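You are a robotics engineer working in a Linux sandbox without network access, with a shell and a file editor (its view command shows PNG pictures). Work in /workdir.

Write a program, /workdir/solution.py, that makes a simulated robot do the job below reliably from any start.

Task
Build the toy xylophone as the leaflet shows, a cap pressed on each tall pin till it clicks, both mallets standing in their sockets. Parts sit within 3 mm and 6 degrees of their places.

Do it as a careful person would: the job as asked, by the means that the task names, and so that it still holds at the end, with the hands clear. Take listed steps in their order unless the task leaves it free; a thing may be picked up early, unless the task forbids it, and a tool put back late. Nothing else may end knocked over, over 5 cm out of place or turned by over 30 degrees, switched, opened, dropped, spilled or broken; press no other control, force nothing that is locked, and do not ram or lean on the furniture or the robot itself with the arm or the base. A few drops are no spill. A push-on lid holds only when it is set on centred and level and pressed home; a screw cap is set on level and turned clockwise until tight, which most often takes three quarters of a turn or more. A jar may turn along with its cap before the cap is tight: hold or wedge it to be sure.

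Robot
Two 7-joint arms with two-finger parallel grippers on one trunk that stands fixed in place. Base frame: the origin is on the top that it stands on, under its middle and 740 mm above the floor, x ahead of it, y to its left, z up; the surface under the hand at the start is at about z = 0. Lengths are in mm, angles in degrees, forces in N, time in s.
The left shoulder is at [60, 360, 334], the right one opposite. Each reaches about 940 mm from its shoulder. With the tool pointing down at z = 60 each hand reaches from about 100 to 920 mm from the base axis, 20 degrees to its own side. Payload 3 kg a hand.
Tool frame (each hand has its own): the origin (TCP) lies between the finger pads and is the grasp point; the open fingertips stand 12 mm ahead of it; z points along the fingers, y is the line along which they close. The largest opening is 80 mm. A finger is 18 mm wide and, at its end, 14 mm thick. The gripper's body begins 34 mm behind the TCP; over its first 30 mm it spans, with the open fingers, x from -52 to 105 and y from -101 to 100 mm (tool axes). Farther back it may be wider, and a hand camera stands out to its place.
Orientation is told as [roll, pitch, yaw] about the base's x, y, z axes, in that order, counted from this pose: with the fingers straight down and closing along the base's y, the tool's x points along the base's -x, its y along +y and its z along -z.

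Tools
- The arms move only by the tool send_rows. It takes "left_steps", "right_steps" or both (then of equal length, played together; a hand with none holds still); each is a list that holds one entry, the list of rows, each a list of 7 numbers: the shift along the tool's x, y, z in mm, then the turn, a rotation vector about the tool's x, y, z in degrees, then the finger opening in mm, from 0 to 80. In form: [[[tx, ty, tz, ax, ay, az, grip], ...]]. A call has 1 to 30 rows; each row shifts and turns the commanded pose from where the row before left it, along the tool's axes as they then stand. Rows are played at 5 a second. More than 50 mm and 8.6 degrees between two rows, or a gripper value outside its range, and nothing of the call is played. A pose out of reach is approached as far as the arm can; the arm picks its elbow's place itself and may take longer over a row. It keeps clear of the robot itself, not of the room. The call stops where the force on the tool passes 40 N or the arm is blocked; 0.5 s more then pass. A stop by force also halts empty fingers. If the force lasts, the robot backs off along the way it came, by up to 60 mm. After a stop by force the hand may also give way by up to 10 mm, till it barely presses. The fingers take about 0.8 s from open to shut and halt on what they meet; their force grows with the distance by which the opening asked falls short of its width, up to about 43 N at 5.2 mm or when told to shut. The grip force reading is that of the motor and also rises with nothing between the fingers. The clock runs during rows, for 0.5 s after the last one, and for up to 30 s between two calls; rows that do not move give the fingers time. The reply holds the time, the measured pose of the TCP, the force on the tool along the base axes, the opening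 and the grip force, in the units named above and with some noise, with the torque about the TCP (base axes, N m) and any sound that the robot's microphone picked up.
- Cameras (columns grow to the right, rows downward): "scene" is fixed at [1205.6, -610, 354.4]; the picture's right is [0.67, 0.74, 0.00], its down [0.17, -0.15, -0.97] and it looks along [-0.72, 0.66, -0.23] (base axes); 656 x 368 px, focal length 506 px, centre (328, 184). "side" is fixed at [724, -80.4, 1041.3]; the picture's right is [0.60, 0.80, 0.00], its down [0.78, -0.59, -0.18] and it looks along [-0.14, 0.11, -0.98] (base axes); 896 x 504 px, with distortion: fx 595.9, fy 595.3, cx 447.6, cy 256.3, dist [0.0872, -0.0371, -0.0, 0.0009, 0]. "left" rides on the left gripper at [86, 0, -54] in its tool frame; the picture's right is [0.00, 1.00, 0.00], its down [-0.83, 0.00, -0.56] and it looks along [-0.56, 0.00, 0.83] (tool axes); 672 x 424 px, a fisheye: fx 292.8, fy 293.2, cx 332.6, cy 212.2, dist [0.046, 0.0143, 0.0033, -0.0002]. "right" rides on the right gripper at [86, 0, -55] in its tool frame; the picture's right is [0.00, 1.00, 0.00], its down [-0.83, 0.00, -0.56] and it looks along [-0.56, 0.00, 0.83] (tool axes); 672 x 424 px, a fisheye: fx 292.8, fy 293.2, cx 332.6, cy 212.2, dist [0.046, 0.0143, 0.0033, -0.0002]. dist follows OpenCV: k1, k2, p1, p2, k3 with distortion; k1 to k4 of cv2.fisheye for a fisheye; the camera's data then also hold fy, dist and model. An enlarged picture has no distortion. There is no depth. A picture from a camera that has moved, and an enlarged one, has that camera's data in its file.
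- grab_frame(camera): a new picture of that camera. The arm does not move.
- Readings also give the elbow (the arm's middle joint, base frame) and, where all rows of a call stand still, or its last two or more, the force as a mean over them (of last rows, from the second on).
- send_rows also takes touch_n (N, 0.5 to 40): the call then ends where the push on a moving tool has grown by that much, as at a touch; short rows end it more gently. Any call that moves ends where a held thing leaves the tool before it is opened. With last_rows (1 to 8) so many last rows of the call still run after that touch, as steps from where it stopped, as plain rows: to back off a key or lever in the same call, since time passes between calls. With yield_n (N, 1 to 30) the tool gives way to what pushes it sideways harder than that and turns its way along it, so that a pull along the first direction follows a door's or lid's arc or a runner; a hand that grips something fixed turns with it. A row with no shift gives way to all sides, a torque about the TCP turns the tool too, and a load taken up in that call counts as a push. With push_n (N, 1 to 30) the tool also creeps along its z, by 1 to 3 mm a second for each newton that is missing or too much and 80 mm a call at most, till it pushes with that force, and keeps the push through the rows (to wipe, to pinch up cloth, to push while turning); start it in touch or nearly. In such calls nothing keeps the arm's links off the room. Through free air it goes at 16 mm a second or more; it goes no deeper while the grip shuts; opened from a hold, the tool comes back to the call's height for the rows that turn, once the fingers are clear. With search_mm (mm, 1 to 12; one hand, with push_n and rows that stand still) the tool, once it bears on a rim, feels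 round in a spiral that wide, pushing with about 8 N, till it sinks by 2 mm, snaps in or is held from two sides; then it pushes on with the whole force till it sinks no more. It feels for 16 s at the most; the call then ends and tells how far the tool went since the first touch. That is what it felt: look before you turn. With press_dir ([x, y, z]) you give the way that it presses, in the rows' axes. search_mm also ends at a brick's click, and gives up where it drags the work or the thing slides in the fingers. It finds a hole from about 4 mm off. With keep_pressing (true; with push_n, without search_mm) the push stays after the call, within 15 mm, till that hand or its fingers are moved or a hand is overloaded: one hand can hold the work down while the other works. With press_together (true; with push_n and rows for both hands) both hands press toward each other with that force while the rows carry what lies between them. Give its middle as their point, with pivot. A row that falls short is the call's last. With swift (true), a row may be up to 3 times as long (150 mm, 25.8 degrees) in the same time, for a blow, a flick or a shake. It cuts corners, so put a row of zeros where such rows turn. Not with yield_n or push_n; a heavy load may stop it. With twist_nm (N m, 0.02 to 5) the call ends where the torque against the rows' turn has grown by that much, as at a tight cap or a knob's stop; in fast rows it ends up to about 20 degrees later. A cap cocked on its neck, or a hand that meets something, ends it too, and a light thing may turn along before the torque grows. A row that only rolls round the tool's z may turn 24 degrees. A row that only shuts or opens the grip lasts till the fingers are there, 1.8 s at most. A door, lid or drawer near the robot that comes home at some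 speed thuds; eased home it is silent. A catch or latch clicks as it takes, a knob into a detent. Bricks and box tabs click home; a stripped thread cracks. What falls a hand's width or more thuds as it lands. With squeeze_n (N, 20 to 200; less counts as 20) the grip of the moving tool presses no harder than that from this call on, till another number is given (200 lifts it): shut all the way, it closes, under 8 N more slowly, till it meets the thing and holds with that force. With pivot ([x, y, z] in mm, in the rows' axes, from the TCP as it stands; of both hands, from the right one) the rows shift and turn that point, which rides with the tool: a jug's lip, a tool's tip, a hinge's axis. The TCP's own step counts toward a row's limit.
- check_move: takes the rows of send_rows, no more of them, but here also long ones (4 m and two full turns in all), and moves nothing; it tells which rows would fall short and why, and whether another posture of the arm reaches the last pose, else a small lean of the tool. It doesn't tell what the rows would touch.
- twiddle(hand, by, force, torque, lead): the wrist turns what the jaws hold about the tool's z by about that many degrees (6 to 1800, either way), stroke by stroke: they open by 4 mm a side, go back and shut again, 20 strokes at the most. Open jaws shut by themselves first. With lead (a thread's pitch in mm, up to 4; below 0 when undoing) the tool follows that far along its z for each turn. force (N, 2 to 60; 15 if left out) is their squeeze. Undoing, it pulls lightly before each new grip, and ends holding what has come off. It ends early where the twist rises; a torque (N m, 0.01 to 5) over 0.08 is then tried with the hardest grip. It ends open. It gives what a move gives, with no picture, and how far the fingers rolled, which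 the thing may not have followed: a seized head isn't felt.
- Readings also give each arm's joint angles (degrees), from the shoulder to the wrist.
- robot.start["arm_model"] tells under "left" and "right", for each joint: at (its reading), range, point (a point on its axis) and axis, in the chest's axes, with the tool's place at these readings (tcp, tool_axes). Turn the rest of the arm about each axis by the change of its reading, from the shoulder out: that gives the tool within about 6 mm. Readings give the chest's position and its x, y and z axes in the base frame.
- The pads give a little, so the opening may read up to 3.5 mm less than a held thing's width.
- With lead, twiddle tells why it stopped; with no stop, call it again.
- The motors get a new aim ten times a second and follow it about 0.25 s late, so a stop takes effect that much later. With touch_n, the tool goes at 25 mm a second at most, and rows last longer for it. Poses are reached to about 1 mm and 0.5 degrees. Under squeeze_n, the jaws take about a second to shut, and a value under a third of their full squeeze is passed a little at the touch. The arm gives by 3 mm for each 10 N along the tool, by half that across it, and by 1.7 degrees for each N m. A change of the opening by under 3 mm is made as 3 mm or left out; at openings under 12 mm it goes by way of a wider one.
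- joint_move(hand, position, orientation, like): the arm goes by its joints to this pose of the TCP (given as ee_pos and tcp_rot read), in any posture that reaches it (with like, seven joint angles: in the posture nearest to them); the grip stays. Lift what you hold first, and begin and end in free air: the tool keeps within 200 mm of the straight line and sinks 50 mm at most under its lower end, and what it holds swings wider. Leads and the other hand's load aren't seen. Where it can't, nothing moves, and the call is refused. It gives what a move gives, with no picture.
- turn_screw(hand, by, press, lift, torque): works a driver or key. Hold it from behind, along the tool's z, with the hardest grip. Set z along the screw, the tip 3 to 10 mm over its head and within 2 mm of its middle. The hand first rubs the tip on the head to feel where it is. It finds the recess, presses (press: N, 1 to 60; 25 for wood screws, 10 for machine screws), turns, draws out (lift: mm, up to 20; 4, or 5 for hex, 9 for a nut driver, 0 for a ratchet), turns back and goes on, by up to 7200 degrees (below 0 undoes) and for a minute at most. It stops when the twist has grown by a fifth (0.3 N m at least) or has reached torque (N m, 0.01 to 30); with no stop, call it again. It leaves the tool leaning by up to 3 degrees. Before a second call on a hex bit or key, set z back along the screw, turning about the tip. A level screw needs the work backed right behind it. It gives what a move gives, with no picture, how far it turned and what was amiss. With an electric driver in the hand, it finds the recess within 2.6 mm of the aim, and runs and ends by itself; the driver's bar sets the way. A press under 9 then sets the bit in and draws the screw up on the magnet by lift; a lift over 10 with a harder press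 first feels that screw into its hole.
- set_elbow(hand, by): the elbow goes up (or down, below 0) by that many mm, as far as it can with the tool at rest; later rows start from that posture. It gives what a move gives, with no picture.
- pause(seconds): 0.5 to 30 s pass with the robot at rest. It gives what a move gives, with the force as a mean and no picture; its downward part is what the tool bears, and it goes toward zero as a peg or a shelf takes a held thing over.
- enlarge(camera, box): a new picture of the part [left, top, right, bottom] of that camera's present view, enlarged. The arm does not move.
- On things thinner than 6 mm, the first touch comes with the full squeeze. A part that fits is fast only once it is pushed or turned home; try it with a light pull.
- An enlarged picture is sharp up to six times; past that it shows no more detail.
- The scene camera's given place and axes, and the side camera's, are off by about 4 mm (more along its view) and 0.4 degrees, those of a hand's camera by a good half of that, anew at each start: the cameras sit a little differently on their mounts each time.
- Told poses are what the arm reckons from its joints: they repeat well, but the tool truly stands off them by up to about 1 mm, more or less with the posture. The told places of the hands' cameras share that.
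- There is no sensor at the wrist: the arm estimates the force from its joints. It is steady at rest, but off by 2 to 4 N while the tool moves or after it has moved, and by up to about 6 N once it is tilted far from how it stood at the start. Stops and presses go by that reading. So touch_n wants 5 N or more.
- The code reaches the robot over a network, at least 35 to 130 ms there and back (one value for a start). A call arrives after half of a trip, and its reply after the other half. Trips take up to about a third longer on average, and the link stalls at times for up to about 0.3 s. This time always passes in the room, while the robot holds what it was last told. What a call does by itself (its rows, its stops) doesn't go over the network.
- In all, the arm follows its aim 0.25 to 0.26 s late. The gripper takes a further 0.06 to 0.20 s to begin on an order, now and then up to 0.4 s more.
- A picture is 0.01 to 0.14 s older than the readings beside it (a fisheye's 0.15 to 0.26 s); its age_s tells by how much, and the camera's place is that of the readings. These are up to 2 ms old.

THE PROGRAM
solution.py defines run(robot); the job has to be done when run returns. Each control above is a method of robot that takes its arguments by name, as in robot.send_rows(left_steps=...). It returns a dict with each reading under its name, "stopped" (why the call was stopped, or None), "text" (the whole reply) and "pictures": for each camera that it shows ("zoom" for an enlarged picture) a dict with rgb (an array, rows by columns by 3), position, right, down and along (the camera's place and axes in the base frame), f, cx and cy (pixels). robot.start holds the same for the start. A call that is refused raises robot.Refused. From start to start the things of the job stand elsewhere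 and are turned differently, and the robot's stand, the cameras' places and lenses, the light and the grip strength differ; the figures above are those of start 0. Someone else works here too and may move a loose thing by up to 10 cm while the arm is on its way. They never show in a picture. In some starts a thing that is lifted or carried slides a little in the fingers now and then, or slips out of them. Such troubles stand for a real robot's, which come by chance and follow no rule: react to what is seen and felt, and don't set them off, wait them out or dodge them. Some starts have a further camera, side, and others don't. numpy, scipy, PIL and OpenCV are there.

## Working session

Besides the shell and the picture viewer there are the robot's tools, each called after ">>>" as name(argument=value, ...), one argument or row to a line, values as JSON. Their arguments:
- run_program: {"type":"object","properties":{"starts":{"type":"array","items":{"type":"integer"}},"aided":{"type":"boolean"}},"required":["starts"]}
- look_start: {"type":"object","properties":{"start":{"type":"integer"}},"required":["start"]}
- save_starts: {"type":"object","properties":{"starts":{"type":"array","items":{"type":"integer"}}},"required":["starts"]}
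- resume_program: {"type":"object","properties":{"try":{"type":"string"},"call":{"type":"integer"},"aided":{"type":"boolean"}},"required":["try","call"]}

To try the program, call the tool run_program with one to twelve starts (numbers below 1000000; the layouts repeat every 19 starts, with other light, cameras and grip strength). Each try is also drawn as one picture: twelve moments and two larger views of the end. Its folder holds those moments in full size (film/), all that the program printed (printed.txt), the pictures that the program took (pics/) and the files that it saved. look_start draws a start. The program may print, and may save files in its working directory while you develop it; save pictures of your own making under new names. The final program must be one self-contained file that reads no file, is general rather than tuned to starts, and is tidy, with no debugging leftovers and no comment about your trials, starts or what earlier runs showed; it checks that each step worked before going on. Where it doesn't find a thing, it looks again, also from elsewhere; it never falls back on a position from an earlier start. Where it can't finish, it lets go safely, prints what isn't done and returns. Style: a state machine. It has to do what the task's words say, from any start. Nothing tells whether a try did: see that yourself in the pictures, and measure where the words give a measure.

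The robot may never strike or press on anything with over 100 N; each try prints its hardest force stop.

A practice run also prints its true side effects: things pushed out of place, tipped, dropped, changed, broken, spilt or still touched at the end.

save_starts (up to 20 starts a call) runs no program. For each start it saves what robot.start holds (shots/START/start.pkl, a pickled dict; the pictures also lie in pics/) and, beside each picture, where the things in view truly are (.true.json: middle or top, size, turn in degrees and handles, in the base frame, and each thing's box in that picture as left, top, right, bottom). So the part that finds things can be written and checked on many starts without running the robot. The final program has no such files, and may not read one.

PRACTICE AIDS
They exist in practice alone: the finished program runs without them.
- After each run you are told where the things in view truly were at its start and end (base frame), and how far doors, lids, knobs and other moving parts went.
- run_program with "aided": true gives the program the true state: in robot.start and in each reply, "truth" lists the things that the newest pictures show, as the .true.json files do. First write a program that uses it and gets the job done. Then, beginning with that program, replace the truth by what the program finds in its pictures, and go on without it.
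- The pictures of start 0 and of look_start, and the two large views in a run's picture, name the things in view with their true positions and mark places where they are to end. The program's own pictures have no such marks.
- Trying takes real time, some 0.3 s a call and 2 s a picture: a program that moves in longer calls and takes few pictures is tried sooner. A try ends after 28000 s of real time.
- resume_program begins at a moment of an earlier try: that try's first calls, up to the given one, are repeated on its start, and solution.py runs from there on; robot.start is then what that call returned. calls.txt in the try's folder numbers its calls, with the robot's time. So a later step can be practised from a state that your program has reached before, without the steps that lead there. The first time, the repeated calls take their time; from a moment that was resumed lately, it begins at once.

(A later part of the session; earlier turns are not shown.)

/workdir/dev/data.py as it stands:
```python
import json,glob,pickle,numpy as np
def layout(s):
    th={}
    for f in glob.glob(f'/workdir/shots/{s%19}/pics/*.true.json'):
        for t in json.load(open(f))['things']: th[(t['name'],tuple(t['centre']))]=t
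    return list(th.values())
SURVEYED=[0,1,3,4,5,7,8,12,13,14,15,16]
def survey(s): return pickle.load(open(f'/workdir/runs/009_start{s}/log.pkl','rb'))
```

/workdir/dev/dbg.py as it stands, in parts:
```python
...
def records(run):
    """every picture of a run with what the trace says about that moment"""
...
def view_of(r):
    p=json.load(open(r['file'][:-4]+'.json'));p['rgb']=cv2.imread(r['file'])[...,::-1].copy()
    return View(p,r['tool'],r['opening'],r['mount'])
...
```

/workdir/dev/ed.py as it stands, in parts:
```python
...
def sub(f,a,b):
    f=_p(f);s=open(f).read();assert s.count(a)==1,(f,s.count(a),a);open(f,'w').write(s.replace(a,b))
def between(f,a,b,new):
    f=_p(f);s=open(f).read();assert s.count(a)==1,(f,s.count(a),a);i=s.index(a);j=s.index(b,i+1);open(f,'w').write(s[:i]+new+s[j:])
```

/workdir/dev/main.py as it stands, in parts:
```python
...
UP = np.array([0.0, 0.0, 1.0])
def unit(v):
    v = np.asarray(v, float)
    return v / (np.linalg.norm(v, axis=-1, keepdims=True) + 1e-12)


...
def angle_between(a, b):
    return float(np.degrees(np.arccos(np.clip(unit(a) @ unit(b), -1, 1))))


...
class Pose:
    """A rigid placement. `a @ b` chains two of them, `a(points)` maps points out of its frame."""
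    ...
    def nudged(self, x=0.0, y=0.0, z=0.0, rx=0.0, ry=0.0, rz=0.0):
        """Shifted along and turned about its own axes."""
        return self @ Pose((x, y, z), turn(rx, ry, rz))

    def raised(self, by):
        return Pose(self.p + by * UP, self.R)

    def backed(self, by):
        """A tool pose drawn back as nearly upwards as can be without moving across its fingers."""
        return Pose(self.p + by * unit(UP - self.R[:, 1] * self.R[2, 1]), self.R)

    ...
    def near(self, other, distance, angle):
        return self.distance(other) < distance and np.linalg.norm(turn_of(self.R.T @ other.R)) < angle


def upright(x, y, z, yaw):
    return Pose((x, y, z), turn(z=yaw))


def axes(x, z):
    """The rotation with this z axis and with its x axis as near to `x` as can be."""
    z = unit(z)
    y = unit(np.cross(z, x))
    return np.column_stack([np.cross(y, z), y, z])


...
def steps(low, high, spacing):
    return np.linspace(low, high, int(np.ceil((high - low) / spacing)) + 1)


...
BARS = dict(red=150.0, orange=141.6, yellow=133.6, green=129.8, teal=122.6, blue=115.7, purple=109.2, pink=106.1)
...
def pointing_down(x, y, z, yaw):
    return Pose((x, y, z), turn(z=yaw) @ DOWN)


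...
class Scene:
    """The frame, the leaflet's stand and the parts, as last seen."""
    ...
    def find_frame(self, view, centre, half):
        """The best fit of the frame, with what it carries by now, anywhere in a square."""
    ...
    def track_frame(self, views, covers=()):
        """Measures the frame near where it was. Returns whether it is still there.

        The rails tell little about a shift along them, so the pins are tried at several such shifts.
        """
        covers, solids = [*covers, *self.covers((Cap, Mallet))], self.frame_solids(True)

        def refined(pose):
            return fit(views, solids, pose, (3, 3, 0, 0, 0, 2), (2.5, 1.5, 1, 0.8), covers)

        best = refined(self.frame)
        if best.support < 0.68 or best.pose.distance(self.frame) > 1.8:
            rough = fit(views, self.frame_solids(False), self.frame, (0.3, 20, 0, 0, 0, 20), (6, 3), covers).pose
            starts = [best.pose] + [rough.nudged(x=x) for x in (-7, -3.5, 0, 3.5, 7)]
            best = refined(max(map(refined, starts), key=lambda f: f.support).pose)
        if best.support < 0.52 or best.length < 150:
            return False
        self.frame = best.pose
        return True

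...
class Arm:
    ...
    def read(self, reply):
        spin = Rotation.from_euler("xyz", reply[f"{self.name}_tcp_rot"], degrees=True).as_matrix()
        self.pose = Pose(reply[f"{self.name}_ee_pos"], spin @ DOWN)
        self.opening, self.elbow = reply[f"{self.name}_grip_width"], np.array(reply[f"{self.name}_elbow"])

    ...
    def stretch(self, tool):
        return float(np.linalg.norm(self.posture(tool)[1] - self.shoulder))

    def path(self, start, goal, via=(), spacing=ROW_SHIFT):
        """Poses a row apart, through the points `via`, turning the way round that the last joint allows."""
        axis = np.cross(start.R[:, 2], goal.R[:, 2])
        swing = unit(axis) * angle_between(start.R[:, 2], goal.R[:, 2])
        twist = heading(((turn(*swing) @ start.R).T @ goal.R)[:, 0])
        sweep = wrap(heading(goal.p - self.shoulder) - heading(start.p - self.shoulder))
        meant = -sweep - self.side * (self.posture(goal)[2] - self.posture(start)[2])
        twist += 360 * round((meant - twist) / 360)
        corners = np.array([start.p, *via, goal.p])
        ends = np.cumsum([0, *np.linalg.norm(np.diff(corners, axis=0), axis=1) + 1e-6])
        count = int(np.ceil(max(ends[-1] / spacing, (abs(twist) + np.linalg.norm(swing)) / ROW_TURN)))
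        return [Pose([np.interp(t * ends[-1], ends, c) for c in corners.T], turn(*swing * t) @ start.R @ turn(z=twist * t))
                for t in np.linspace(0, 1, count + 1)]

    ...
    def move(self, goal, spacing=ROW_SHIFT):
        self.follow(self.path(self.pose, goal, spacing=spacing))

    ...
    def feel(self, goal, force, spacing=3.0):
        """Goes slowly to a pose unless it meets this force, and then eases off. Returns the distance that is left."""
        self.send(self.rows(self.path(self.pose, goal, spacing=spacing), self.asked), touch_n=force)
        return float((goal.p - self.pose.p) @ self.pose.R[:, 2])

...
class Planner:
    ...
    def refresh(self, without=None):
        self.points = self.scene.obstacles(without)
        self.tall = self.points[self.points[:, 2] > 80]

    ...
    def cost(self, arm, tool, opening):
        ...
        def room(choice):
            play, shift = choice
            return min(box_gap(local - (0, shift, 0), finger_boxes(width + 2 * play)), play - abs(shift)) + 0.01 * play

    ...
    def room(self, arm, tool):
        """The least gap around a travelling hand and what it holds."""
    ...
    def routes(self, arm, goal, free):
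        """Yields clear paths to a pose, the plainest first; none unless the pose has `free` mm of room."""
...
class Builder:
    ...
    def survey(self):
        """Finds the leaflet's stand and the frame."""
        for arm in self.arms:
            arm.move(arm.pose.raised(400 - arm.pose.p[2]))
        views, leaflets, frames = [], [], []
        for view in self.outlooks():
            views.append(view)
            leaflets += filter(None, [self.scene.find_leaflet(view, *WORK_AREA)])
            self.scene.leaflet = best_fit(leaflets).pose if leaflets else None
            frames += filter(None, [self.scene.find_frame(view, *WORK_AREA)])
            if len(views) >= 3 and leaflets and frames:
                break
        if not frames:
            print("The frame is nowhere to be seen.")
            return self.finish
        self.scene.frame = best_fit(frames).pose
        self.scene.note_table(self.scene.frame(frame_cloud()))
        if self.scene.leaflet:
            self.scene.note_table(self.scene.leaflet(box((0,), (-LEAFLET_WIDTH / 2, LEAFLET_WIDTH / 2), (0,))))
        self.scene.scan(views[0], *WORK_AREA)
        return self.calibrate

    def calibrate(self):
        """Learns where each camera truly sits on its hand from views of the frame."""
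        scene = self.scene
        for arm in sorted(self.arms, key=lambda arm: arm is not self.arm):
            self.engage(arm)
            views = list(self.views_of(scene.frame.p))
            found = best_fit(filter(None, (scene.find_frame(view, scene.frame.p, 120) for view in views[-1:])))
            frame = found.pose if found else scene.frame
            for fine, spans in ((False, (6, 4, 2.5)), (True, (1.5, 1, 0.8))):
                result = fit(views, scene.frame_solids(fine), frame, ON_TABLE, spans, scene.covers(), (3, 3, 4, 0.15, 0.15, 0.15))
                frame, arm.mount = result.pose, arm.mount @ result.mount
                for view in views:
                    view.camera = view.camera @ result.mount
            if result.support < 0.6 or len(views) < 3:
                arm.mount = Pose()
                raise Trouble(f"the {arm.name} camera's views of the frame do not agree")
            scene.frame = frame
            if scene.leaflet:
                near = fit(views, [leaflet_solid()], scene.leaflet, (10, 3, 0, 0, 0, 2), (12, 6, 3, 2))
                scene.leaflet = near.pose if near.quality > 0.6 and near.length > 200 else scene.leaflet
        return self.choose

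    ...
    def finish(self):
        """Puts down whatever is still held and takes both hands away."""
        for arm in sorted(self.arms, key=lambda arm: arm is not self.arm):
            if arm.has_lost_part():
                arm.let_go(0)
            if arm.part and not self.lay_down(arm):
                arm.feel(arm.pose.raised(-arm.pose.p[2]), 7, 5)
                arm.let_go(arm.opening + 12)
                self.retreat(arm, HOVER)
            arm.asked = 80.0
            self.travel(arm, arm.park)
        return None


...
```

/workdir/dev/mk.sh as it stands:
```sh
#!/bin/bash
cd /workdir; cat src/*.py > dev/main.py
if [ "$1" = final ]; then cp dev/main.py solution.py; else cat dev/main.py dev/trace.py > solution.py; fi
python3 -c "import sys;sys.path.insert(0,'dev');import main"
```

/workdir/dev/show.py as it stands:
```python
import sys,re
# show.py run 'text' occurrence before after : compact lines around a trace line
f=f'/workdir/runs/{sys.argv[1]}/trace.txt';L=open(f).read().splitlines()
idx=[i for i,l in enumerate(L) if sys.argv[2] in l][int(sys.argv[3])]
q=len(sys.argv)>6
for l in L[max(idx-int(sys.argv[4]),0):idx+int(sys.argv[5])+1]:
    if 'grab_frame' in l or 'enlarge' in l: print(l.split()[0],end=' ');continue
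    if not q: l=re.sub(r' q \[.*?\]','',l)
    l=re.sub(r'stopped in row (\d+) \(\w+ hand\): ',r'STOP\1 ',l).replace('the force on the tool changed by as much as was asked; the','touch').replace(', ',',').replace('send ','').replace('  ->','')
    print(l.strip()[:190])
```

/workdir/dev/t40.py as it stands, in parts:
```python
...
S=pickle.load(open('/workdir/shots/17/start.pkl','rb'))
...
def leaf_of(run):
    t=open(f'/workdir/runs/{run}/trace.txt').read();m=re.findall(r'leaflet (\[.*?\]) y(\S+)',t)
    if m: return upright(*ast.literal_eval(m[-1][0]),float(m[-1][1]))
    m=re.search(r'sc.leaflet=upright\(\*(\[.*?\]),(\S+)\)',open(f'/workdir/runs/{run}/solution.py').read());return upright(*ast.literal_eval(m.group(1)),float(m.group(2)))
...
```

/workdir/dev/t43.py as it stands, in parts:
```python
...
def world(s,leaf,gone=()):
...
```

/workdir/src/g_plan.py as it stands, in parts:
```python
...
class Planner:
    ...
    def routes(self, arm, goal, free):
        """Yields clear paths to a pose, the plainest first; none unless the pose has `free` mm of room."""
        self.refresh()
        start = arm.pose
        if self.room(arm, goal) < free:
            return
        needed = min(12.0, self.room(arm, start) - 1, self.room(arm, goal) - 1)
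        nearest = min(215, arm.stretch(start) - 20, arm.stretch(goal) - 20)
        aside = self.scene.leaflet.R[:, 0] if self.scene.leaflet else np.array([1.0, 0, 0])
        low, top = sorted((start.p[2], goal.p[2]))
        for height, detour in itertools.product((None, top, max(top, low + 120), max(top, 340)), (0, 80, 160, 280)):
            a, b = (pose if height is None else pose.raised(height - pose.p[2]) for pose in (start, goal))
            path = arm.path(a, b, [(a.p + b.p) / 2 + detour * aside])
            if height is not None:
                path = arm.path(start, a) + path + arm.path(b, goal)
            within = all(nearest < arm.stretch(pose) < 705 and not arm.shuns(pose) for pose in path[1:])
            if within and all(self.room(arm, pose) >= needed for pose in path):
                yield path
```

```bash
cd /workdir; for d in runs/02[0-9]_* runs/030_*; do [ -f $d/trace.txt ] && echo $(basename $d) $(grep -h "fit calibrate.*mount" $d/trace.txt | sed -E 's/.* n([0-9]+) s([0-9.]+) f([0-9.]+) b([0-9.]+).*/\2/' | tr '\n' ' '); done
cd dev; cat > t46.py <<'E'
from dbg import *
R=[r for r in records('030_start8') if r['state']=='calibrate']
sc=Scene();sc.leaflet=upright(391,-241.7,0,27)
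for r in R:
    v=view_of(dict(r,mount=Pose()))
    f=sc.find_frame(v,np.array([505,-80,0]),120)
    print(r['call'],r['arm'],f and (f.pose.p.round(1),round(f.pose.yaw,1),round(f.support,2)))
E
python3 t46.py
```

```text
020_start11 0.93 0.91 0.85 0.90
020_start16 0.95 0.91 0.96 0.91
020_start18 0.93 0.91 0.89 0.90
020_start2 0.95 0.91 0.90 0.91
020_start3 0.94 0.91 0.91 0.88
020_start8 0.94 0.91 0.95 0.91
022_start42 0.95 0.92 0.88 0.87
022_start43 0.95 0.89 0.91 0.89
022_start44 0.94 0.92 0.91 0.87
022_start45 0.95 0.91 0.94 0.91
022_start46 0.93 0.91 0.95 0.91
022_start47 0.89 0.86 0.91 0.88
022_start48 0.96 0.92 0.94 0.91
022_start49 0.94 0.92 0.86 0.91
022_start50 0.94 0.92 0.90 0.89
022_start54 0.93 0.90 0.86 0.84
022_start55 0.92 0.91 0.94 0.90
022_start56 0.94 0.93 0.91 0.91
025_start55
026_start3 0.95 0.91 0.92 0.89
026_start44 0.95 0.92 0.91 0.89
026_start50 0.94 0.91 0.91 0.88
027_start55
028_start55
029_start12 0.95 0.92 0.92 0.88
029_start2 0.96 0.91 0.87 0.88
029_start4 0.93 0.89 0.91 0.86
029_start6 0.96 0.94 0.94 0.91
030_start12 0.94 0.90 0.91 0.87
030_start16 0.94 0.90 0.93 0.91
030_start2 0.95 0.91 0.89 0.90
030_start8 0.66 0.62 0.93 0.89
19 right (array([491.4, -52.1,   0. ]), 138.1, 0.97)
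22 right (array([ 510., -108.,    0.]), 142.2, 0.97)
25 right (array([ 511.9, -107.1,    0. ]), 142.5, 0.81)
28 right (array([ 513.2, -104.9,    0. ]), 142.2, 0.95)
34 left (array([502.7, -99.2,   0. ]), 142.2, 0.8)
37 left (array([ 507.5, -106. ,    0. ]), 142.1, 0.71)
40 left (array([ 503. , -102.9,    0. ]), 142.0, 0.93)
43 left (array([ 513.9, -107.9,    0. ]), 142.0, 0.9)
```

```bash
cd /workdir; grep -n "DROP\|LOOSE\|TROUBLE" runs/030_start8/trace.txt | cut -c1-200; python3 dev/show.py 030_start8 'TROUBLE no hand gets' 0 14 50
```

```text
126:TROUBLE the red bar stands on a pin
152:TROUBLE the red bar stands on a pin
180:    LOOSE [('[517.9, 70.7, 5.0] y134.9 t0.0', [0.0, 0.0, 1.0], 'E')] 1
261:TROUBLE no hand gets at the orange bar
303:TROUBLE a finger touched something beside the orange bar
320:    LOOSE [('[178.4, 105.6, 10.4] y44.9 t13.4', [0.16, -0.17, 0.97], 'E')] 1
344:TROUBLE a finger touched something beside the orange bar
361:    LOOSE [('[178.6, 106.0, 11.2] y45.0 t14.3', [0.17, -0.18, 0.97], 'E')] 1
385:TROUBLE a finger touched something beside the orange bar
402:    LOOSE [('[179.1, 106.4, 10.8] y45.0 t12.7', [0.15, -0.16, 0.98], 'E')] 1
430:TROUBLE a finger touched something beside the orange bar
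447:    LOOSE [('[179.2, 106.4, 11.1] y44.9 t12.0', [0.14, -0.15, 0.98], 'E')] 1
474:TROUBLE a finger touched something beside the orange bar
491:    LOOSE [('[178.9, 106.1, 10.9] y45.0 t15.9', [0.19, -0.2, 0.96], 'E')] 1
519:TROUBLE a finger touched something beside the orange bar
540:    LOOSE [('[177.1, 104.1, 11.1] y45.0 t12.8', [0.15, -0.16, 0.98], 'E')] 1
567:DROP orange bar [238.7, 101.9, 76.4] y31.6 t11.8
569:TROUBLE the orange bar is no longer in the right hand
603:    LOOSE [('[238.5, 93.5, 21.4] y24.4 t16.2', [0.21, -0.19, 0.96], 'D')] 1
615:    LOOSE [('[237.2, 92.2, 21.7] y24.2 t19.7', [0.22, -0.25, 0.94], 'E')] 1
636:TROUBLE the fingers did not close on the orange bar
653:    LOOSE [('[235.4, 103.2, 19.1] y14.1 t12.9', [0.06, -0.21, 0.97], 'E')] 1
676:TROUBLE the fingers did not close on the orange bar
694:TROUBLE the orange bar is not where it was
713:TROUBLE the orange bar is not where it was
729:TROUBLE the orange bar is not where it was
fit track_frame [509.3,-103.9,0.0] y142.4 t0.0 d [-0.58,2.08,0.0] [0.0,0.0,0.2] n788 s0.75 f0.97 b0.52
fit track_frame [508.9,-103.8,0.0] y142.4 t0.0 d [-0.26,2.2,0.0] [0.0,0.0,0.1] n548 s0.82 f0.88 b0.43
fit track_frame [509.3,-104.0,0.0] y142.4 t0.0 d [-0.11,0.06,0.0] [0.0,0.0,-0.0] n814 s0.75 f0.96 b0.51
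fit track_frame [513.0,-106.9,0.0] y142.4 t0.0 d [1.91,0.01,0.0] [0.0,0.0,0.0] n823 s0.87 f0.96 b0.81
fit track_frame [512.9,-106.9,0.0] y142.4 t0.0 d [-1.56,0.01,0.0] [0.0,0.0,0.0] n820 s0.86 f0.95 b0.78
fit track_frame [509.3,-104.0,0.0] y142.4 t0.0 d [-0.39,-0.05,0.0] [0.0,0.0,0.0] n816 s0.75 f0.96 b0.52
fit track_frame [508.0,-103.1,0.0] y142.4 t0.0 d [-2.3,0.01,0.0] [0.0,0.0,-0.0] n819 s0.73 f0.96 b0.51
fit track_frame [506.2,-101.7,0.0] y142.3 t0.0 d [-3.61,0.01,0.0] [0.0,0.0,-0.0] n812 s0.65 f0.96 b0.49
fit track_frame [512.9,-106.9,0.0] y142.4 t0.0 d [0.01,0.01,0.0] [0.0,0.0,-0.0] n827 s0.87 f0.95 b0.81
fit offsets [616.9,-186.6,35.7] y-127.2 t0.6 d [-0.38,1.46,0.66] [-0.6,0.0,0.5] n183 s0.98 f0.97 b0.99
fit offsets [616.5,-186.2,36.2] y-127.2 t0.6 d [-0.43,0.97,-2.75] [-0.6,-0.0,0.4] n183 s0.98 f0.98 b0.99
fit offsets [616.5,-186.5,36.1] y-126.3 t1.2 d [-0.0,1.14,-1.95] [-0.6,-2.9,1.3] n183 s0.98 f0.98 b0.99
fit offsets [616.7,-186.0,36.2] y-128.1 t1.2 d [-0.8,0.98,-1.71] [-0.6,2.9,-0.5] n183 s0.98 f0.98 b0.99
STATE choose the red bar on its pins right t=216 cpu=26
TROUBLE no hand gets at the orange bar
STATE recover the orange bar on its pins right t=216 cpu=26
#161 r 2 [510.5,-102.1,239.6] [0.1,0.2,-30.2] w 50.0 F [-0.9,-0.8,0.6]
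#162 STATE choose the orange bar on its pins right t=218 cpu=27
way right cost 0.3 [611.0,-179.0,52.5] y-127.9 t1.2 open 31.0 grip [0.6,0.7,9.5] y180.0 t0.9
STATE search the orange bar on its pins right t=218 cpu=27
#164 r 16 [380.2,-619.2,452.4] [-0.1,0.0,-30.1] w 50.0 F [-0.6,-1.4,-0.3]
#165 set_ r 0 {'hand': 'right','by': 150} -> [380.7,-618.7,452.0] [-0.1,0.0,-30.1] w 50.0 F [0.7,-1.4,0.3]
#167 l 17 [429.7,269.5,400.6] [-0.1,-0.1,-90.2] w 80.0 F [1.1,0.3,-0.8]
#168 set_ l 0 {'hand': 'left','by': 150} -> [429.7,269.7,400.7] [-0.1,-0.1,-90.1] w 80.0 F [1.2,0.1,-0.8]
#169 STATE choose the orange bar on its pins left t=230 cpu=29
#171 l 17 [379.0,620.1,449.6] [0.1,-0.3,30.1] w 80.0 F [0.3,-2.2,-0.5]
#172 set_ l 0 {'hand': 'left','by': 150} -> [379.2,620.1,449.8] [0.1,-0.2,30.0] w 80.0 F [0.1,0.0,-0.2]
#174 r 24 [191.8,123.3,97.8] [-0.2,0.2,45.2] w 50.0 F [0.8,-0.9,0.9]
#175 set_ r 0 {'hand': 'right','by': 150} -> [192.3,123.1,98.0] [-0.2,0.2,45.1] w 50.0 F [0.1,-0.5,-0.9]
way right cost 24.7 [194.4,124.5,15.0] y-135.0 t0.0 open 29.0 grip [25.0,0.0,10.0] y180.0 t0.0
STATE aim the orange bar on its pins right t=245 cpu=30
#176 #178 r 2 [194.6,123.7,99.5] [-0.2,0.2,45.1] w 50.0 F [-0.6,-1.4,-0.6]
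way right cost 16.2 [194.9,123.9,15.0] y-135.0 t0.0 open 29.0 grip [25.0,0.0,10.0] y180.0 t0.0
STATE grasp the orange bar on its pins right t=247 cpu=31
#179 r 4 [195.1,124.8,43.4] [0.1,-0.3,45.1] w 29.0 F [0.7,-0.9,0.4]
#180 fit grasp [178.2,104.4,5.0] y45.0 t0.0 d [-0.6,0.13,0.0] [0.0,0.0,0.0] n179 s0.92 f1.00 b0.82
#181 r 2 [194.9,122.9,32.8] [0.0,-0.2,45.1] w 29.0 F [0.2,-0.1,0.8]
#182 r 2 [194.5,124.1,30.9] [0.1,0.3,44.8] w 29.0 F [0.9,-1.7,1.1]
#183 r 2 [194.1,122.8,28.8] [0.1,0.3,44.8] w 29.0 F [1.6,-0.6,1.5]
#184 r 2 [194.1,124.1,28.6] [-0.1,-0.4,45.3] w 29.0 F [-0.3,-0.8,0.8]
#185 r 2 [194.1,123.1,29.8] [0.4,-0.1,44.8] w 29.0 F [0.3,-1.9,1.0]
#186 r 2 [195.3,123.5,28.4] [-0.4,0.1,45.3] w 29.0 F [-0.4,-2.6,0.8]
#187 r 5 {'touch_n': 7} -> [194.9,124.3,22.1] [-0.1,0.4,44.8] w 29.0 F [0.4,1.0,0.8] STOP5 touch commanded pose now l
#188 r 2 [193.0,123.5,28.9] [0.3,0.0,44.8] w 29.0 F [0.5,-0.6,0.4]
#189 r 2 [193.9,124.4,28.9] [-0.2,-0.3,45.3] w 29.0 F [0.3,-0.8,0.3]
#190 r 2 [193.9,124.4,28.9] [-0.2,-0.3,45.3] w 29.0 F [0.3,-0.9,0.2]
#191 r 2 [194.0,124.4,28.9] [0.3,0.0,44.8] w 29.0 F [0.5,-0.3,1.4]
#192 r 5 {'touch_n': 7} -> [193.7,124.8,22.0] [-0.1,0.4,44.8] w 29.0 F [-1.2,-1.7,0.3] STOP5 touch commanded pose now l
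#193 r 2 [195.0,122.3,28.9] [0.2,0.0,45.3] w 29.0 F [-0.3,0.1,-1.2]
#194 r 2 [194.8,122.4,28.8] [-0.2,-0.3,44.8] w 29.0 F [0.8,-0.9,-0.4]
#195 r 2 [195.1,123.1,29.8] [0.2,0.0,44.8] w 29.0 F [-0.1,0.0,-0.1]
#196 r 5 {'touch_n': 7} -> [195.6,123.9,22.0] [-0.1,0.2,45.1] w 29.0 F [-0.1,-0.3,0.3] STOP5 touch commanded pose now l
TROUBLE a finger touched something beside the orange bar
STATE recover the orange bar on its pins right t=265 cpu=31
#197 r 3 [195.1,122.8,37.1] [0.0,0.2,45.1] w 29.0 F [-0.9,-1.0,0.8]
#198 r 3 [195.4,122.7,95.2] [0.0,0.2,45.1] w 29.0 F [0.1,-0.3,0.6]
#199 r 2 [195.4,122.7,95.2] [0.0,0.2,45.1] w 50.0 F [0.0,-0.2,0.6]
#200 STATE choose the orange bar on its pins right t=269 cpu=32
way right cost 16.2 [194.9,123.9,15.0] y-135.0 t0.0 open 29.0 grip [25.0,0.0,10.0] y180.0 t0.0
STATE examine the orange bar on its pins right t=269 cpu=32
```

```bash
cd /workdir/dev; cat ed.py; cat t43.py | head -40; cat > e.py <<'E'
from ed import *
sub('h_builder','''            if result.support < 0.6 or len(views) < 3:
''','''            if result.support < max(0.79 - 0.05 * self.troubles, 0.6) or len(views) < 3:
''')
sub('h_builder','''        """Learns where each camera truly sits on its hand from views of the frame."""
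''','''        """Learns where each camera truly sits on its hand from views of the frame, which must keep still meanwhile."""
''')
sub('e_scene','key=lambda f: f.support).pose)','key=lambda f: f.merit).pose)')
between('g_plan','''        for height, detour in itertools.product((None, top''','''            within = all(''','''        heights = top, max(top, low + 120), max(top, 340)
        legs = [(start, goal), *((start.at_height(z), goal.at_height(z)) for z in heights)]
        legs += [(a.plumb, b.plumb) for a, b in legs[2:] if max(a.R[2, 2], b.R[2, 2]) > -0.98]
        for (a, b), detour in itertools.product(legs, (0, 80, 160, 280)):
            path = arm.path(a, b, [(a.p + b.p) / 2 + detour * aside])
            if a is not start:
                path = arm.path(start, a) + path + arm.path(b, goal)
''')
sub('a_geometry','''    def backed(self, by):''','''    def at_height(self, z):
        return self.raised(z - self.p[2])

    @property
    def plumb(self):
        """A tool pose turned so that it points straight down."""
        return Pose(self.p, axes(self.R[:, 0], -UP))

    def backed(self, by):''')
sub('h_builder','arm.move(arm.pose.raised(400 - arm.pose.p[2]))','arm.move(arm.pose.at_height(400))')
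sub('h_builder','arm.feel(arm.pose.raised(-arm.pose.p[2]), 7, 5)','arm.feel(arm.pose.at_height(0), 7, 5)')
E
python3 e.py; ./mk.sh; tail -22 ../src/g_plan.py
```

```text
def _p(f): return f if '/' in f else '/workdir/src/'+f+('' if f.endswith('.py') else '.py')
def sub(f,a,b):
    f=_p(f);s=open(f).read();assert s.count(a)==1,(f,s.count(a),a);open(f,'w').write(s.replace(a,b))
def between(f,a,b,new):
    f=_p(f);s=open(f).read();assert s.count(a)==1,(f,s.count(a),a);i=s.index(a);j=s.index(b,i+1);open(f,'w').write(s[:i]+new+s[j:])
from t40 import *
from data import layout
import types
def world(s,leaf,gone=()):
    sc=Scene();sc.leaflet=leaf
    for t in layout(s):
        x,y,z=t['centre'];yaw=t['yaw']
        if 'frame' in t['name']: sc.frame=upright(x,y,0,yaw)
        elif 'bar' in t['name']: sc.loose.append(Bar(t['name'].split()[0],upright(x,y,5,yaw+90)))
        elif 'cap' in t['name']: sc.loose.append(Cap(upright(x,y,7.5,0)))
        elif 'mallet' in t['name']:
            d=turn(z=yaw+90)[:,0];m=Mallet();sc.loose.append(m.at(m.lying(x-60*d[0],y-60*d[1],yaw+90)))
    rob=types.SimpleNamespace(start=S);arms=[Arm(rob,n,None) for n in('left','right')]
    for a in arms:a.pose=a.park
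    pl=Planner(sc,arms);sc.note_table(sc.frame(frame_cloud()));sc.note_table(leaf(box((0,),(-213,213),(0,))));[sc.note_table(p.pose(p.cloud)) for p in sc.loose if p.name!='cap']
    sc.loose=[p for p in sc.loose if p.name not in gone]
    return sc,arms,pl
if __name__=='__main__':
    sc,arms,pl=world(2,leaf_of('029_start2'),('red bar','orange bar'));sc.steps[0].done=True
    print([(p.name,p.pose.p.round()) for p in sc.loose if p.name=='mallet'])
    arm=arms[1];arm.part=Bar('orange',Pose((529.3,-264.1,42.1),axes(turn(z=22.8)[:,0],(-.3,.74,.61))))
    arm.pose=Pose((510.8,-284,57.1),Rotation.from_euler('xyz',(37.7,-7.7,16.7),degrees=True).as_matrix()@DOWN);arm.grip=arm.part.pose.inverse@arm.pose
    rel,rest=arm.part.release(arm.grip);print(rel.p,rel.R.round(2))
    for yaw in(0,180):
      for y in(110,120,130):
        tool=upright(450,y,0,yaw)@rel;pl.refresh();print(yaw,y,pl.strain(arm,tool),np.round(pl.gaps(arm,tool,22)),np.round(arm.posture(tool)[2]),pl.cost(arm,tool,22))
    t=time.time();print([(w.part.pose.p.round(),round(w.part.pose.yaw),round(w.cost)) for w in itertools.islice(pl.set_downs(arm,sc.steps[1]),5)],time.time()-t)
    for s,run in((3,'020_start3'),(8,'020_start8'),(16,'020_start16'),(18,'020_start18'),(7,'022_start45')):
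      for k in(0,4,8,16):
        sc,arms,pl=world(s,leaf_of(run))
        for st in sc.steps[:k]: st.done=True;sc.loose=[p for p in sc.loose if not p.like(st.part)]
        st=sc.steps[k];parts=[p for p in sc.loose if p.like(st.part)]
        if not parts: print(s,k,'none');continue
        t=time.time();w=next(pl.pickups(st,parts),None);t1=time.time()-t
        if not w: print(s,k,'NO WAY');continue
        arm=w.arm;arm.part,arm.grip,arm.pose=w.part,w.grip,w.tool.raised(70);sc.forget(w.part)
        t=time.time();d=next(pl.set_downs(arm,st),None)
        print(s,k,arm.name,round(w.cost),'%.1fs'%t1,d and (d.part.pose.p.round(),round(d.part.pose.yaw),round(d.cost)),'%.1fs'%(time.time()-t))
    def routes(self, arm, goal, free):
        """Yields clear paths to a pose, the plainest first; none unless the pose has `free` mm of room."""
        self.refresh()
        start = arm.pose
        if self.room(arm, goal) < free:
            return
        needed = min(12.0, self.room(arm, start) - 1, self.room(arm, goal) - 1)
        nearest = min(215, arm.stretch(start) - 20, arm.stretch(goal) - 20)
        aside = self.scene.leaflet.R[:, 0] if self.scene.leaflet else np.array([1.0, 0, 0])
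        low, top = sorted((start.p[2], goal.p[2]))
        heights = top, max(top, low + 120), max(top, 340)
        legs = [(start, goal), *((start.at_height(z), goal.at_height(z)) for z in heights)]
        legs += [(a.plumb, b.plumb) for a, b in legs[2:] if max(a.R[2, 2], b.R[2, 2]) > -0.98]
        for (a, b), detour in itertools.product(legs, (0, 80, 160, 280)):
            path = arm.path(a, b, [(a.p + b.p) / 2 + detour * aside])
            if a is not start:
                path = arm.path(start, a) + path + arm.path(b, goal)
            within = all(nearest < arm.stretch(pose) < 705 and not arm.shuns(pose) for pose in path[1:])
            if within and all(self.room(arm, pose) >= needed for pose in path):
                yield path
```

```bash
cd /workdir/dev; cat > t47.py <<'E'
from t43 import *
rng=np.random.default_rng(0)
for s,run in((16,'030_start16'),(2,'030_start2'),(3,'020_start3')):
    sc,arms,pl=world(s,leaf_of(run),[c+' bar' for c in BARS])
    for st in sc.steps[:8]: st.done=True
    n=bad=bad2=0
    while n<150:
        arm=arms[rng.integers(2)];x,y=rng.uniform((130,-420),(720,420))
        tool=pointing_down(x,y,16,rng.uniform(0,360)).nudged(ry=rng.choice((0,0,-25,20,42,30)))
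        pl.refresh()
        if pl.cost(arm,tool,28)>40: continue
        n+=1;arm.pose=tool.raised(85);arm.opening=arm.asked=28
        if next(pl.routes(arm,arm.park,0),None) is None: bad+=1;print(' to park',arm.name,tool.p.round(),round(tool.yaw),round(angle_between(tool.R[:,2],-UP)),round(arm.stretch(tool)),round(arm.stretch(arm.pose)),round(pl.room(arm,arm.pose)),round(pl.cost(arm,tool,28)))
        arm.pose=arm.park
        if next(pl.routes(arm,tool.raised(85),0),None) is None: bad2+=1
    print(s,n,bad,bad2)
E
timeout 550 python3 t47.py
```

```text
 to park left [227. 159.  16.] -52 42 215 151 30 10
16 150 1 1
2 150 0 0
 to park left [158. 260.  16.] -76 30 218 138 30 36
 to park left [175. 317.  16.] -49 30 210 153 30 38
3 150 2 2
```

```bash
cd /workdir/dev; cat > e.py <<'E'
from ed import *
sub('g_plan','for a, b in legs[2:] if max','for a, b in legs[::-1] if max')
E
python3 e.py; ./mk.sh; timeout 550 python3 t47.py
```

```text
 to park left [227. 159.  16.] -52 42 215 151 30 10
16 150 1 1
2 150 0 0
 to park left [158. 260.  16.] -76 30 218 138 30 36
 to park left [175. 317.  16.] -49 30 210 153 30 38
3 150 2 2
```

```bash
cd /workdir/dev; python3 - <<'E'
import re,glob,pickle,collections
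from t40 import S
print([ (j['range']) for j in S['arm_model']['left']['joints']] if 'joints' in S['arm_model']['left'] else S['arm_model']['left']['range'])
for f in sorted(glob.glob('/workdir/runs/0[23]*/trace.txt')):
    q=[int(m.group(1)) for m in re.finditer(r' q \[-?\d+, -?\d+, -?\d+, (-?\d+)',open(f).read())]
    if q and max(q)>146: print(f.split('/')[-2],max(q),sum(x>150 for x in q))
E
```

```text
[[-164.0, 164.0], [-99.0, 99.0], [-164.0, 164.0], [6.0, 174.0], [-164.0, 164.0], [-33.0, 179.0], [-209.0, 119.0]]
020_start11 160 32
020_start16 153 4
020_start18 152 21
020_start2 153 11
020_start3 156 12
020_start8 164 29
022_start42 151 3
022_start43 150 0
022_start44 155 26
022_start45 174 22
022_start46 167 33
022_start47 155 15
022_start48 150 0
022_start49 160 29
022_start50 155 25
022_start54 154 3
022_start55 155 16
022_start56 152 6
025_start55 159 6
026_start3 174 57
026_start44 155 26
026_start50 158 35
028_start55 151 8
029_start12 158 25
029_start4 171 106
029_start6 155 23
030_start12 158 28
030_start16 159 8
030_start8 165 36
```

```bash
cd /workdir/dev; cat > t48.py <<'E'
from t43 import *
sc,arms,pl=world(16,leaf_of('030_start16'),[c+' bar' for c in BARS]);arm=arms[0]
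for x,y,yaw,p in((227,159,-52,42),(158,260,-76,30),(175,317,-49,30)):
  for s in(0,180):
    tool=pointing_down(x,y,16,yaw+s).nudged(ry=p)
    if abs(arm.stretch(tool)-215)>8: continue
    st=tool.raised(85)
    for z in(101,221,450):
        a=st.at_height(z).plumb;path=arm.path(st,a)+arm.path(a,arm.park.at_height(max(z,450)))
        print(x,y,z,[(round(arm.stretch(q)),round(pl.room(arm,q))) for q in path][:18])
E
python3 t48.py
```

```text
227 159 101 [(151, 30), (134, 30), (126, 30), (127, 30), (137, 30), (154, 30), (175, 30), (175, 30), (167, 30), (159, 30), (153, 30), (148, 30), (146, 30), (144, 30), (145, 30), (147, 30), (151, 30), (156, 30)]
227 159 221 [(151, 30), (117, 30), (102, 30), (106, 30), (129, 30), (161, 30), (197, 30), (197, 30), (194, 30), (192, 30), (191, 30), (191, 30), (193, 30), (195, 30), (198, 30), (201, 30), (206, 30), (211, 30)]
227 159 450 [(151, 30), (106, 30), (81, 30), (90, 30), (125, 30), (171, 30), (219, 30), (269, 30), (318, 30), (367, 30), (367, 30), (363, 30), (360, 30), (358, 30), (355, 30), (353, 30), (352, 30), (351, 30)]
158 260 101 [(144, 30), (109, 30), (87, 30), (62, 30), (58, 30), (58, 30), (52, 30), (49, 30), (48, 30), (50, 30), (55, 30), (62, 30), (70, 30), (80, 30), (90, 30), (101, 30), (112, 30), (124, 30)]
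158 260 221 [(144, 30), (80, 30), (77, 30), (63, 30), (108, 30), (108, 30), (112, 30), (117, 30), (123, 30), (129, 30), (136, 30), (143, 30), (150, 30), (157, 30), (165, 30), (173, 30), (182, 30), (191, 30)]
158 260 450 [(144, 30), (81, 30), (79, 30), (84, 30), (125, 30), (161, 30), (197, 30), (238, 30), (283, 30), (327, 30), (327, 30), (327, 30), (327, 30), (327, 30), (327, 30), (327, 30), (327, 30), (328, 30)]
175 317 101 [(155, 30), (123, 30), (81, 30), (82, 30), (43, 30), (43, 30), (41, 30), (42, 30), (47, 30), (55, 30), (64, 30), (75, 30), (87, 30), (99, 30), (112, 30), (125, 30), (138, 30), (152, 30)]
175 317 221 [(155, 30), (75, 30), (70, 30), (63, 30), (100, 30), (100, 30), (108, 30), (116, 30), (124, 30), (133, 30), (141, 30), (150, 30), (160, 30), (170, 30), (179, 30), (190, 30), (200, 30), (210, 30)]
175 317 450 [(155, 30), (81, 30), (72, 30), (117, 30), (121, 30), (161, 30), (204, 30), (244, 30), (281, 30), (325, 30), (325, 30), (325, 30), (326, 30), (327, 30), (327, 30), (328, 30), (330, 30), (331, 30)]
```

```bash
cd /workdir/dev; cat > e.py <<'E'
from ed import *
between('a_geometry','''    @property
    def plumb''','''    def backed''','')
between('g_plan','        legs += [(a.plumb','        for (a, b), detour','''        legs += [(arm.eased(a), arm.eased(b)) for a, b in legs if not (arm.eased(a).near(a, 5, 5) and arm.eased(b).near(b, 5, 5))]
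''')
sub('f_arm','''    def path(self, start, goal''','''    def eased(self, tool):
        """The nearest pose that points straight down, well away from the shoulder."""
        outward = (tool.p - self.shoulder) * (1, 1, 0)
        return Pose(tool.p + unit(outward) * max(380 - np.linalg.norm(outward), 0), axes(tool.R[:, 0], -UP))

    def path(self, start, goal''')
E
python3 e.py; ./mk.sh; timeout 550 python3 t47.py
```

```text
16 150 0 0
2 150 0 0
 to park left [158. 260.  16.] -76 30 218 138 30 36
 to park left [175. 317.  16.] -49 30 210 153 30 38
3 150 2 2
```

```bash
cd /workdir; rm -rf /tmp/src_bak4; cp -r src /tmp/src_bak4; dev/mk.sh; grep -c CHANCE solution.py; cat dev/sum.py
```

```text
0
import sys,re,glob
# compact per-step summary of a run's trace
for d in sys.argv[1:]:
  for f in sorted(glob.glob(f'/workdir/runs/{d}*/trace.txt')):
    L=open(f).read().splitlines();out=[];cur=None;seq=[]
    for l in L:
        if l.startswith('STATE'):
            m=re.match(r'STATE (\S+) (.*) (left|right) t=(\d+)',l);st,w,a,t=m.groups()
            if st in('set_down','search','hand_over','inspect'): seq.append(st+'@'+t)
            cur=(st,w,a,t)
        elif l.startswith('TROUBLE'): seq.append('!'+l[8:70]+'@'+cur[3])
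    print(f.split('/')[-2],L[-1],'simt',cur[3],'snaps',sum('snap' in l for l in L),'thuds',sum('thud' in l for l in L));print('   ',' | '.join(seq)[:900])
```

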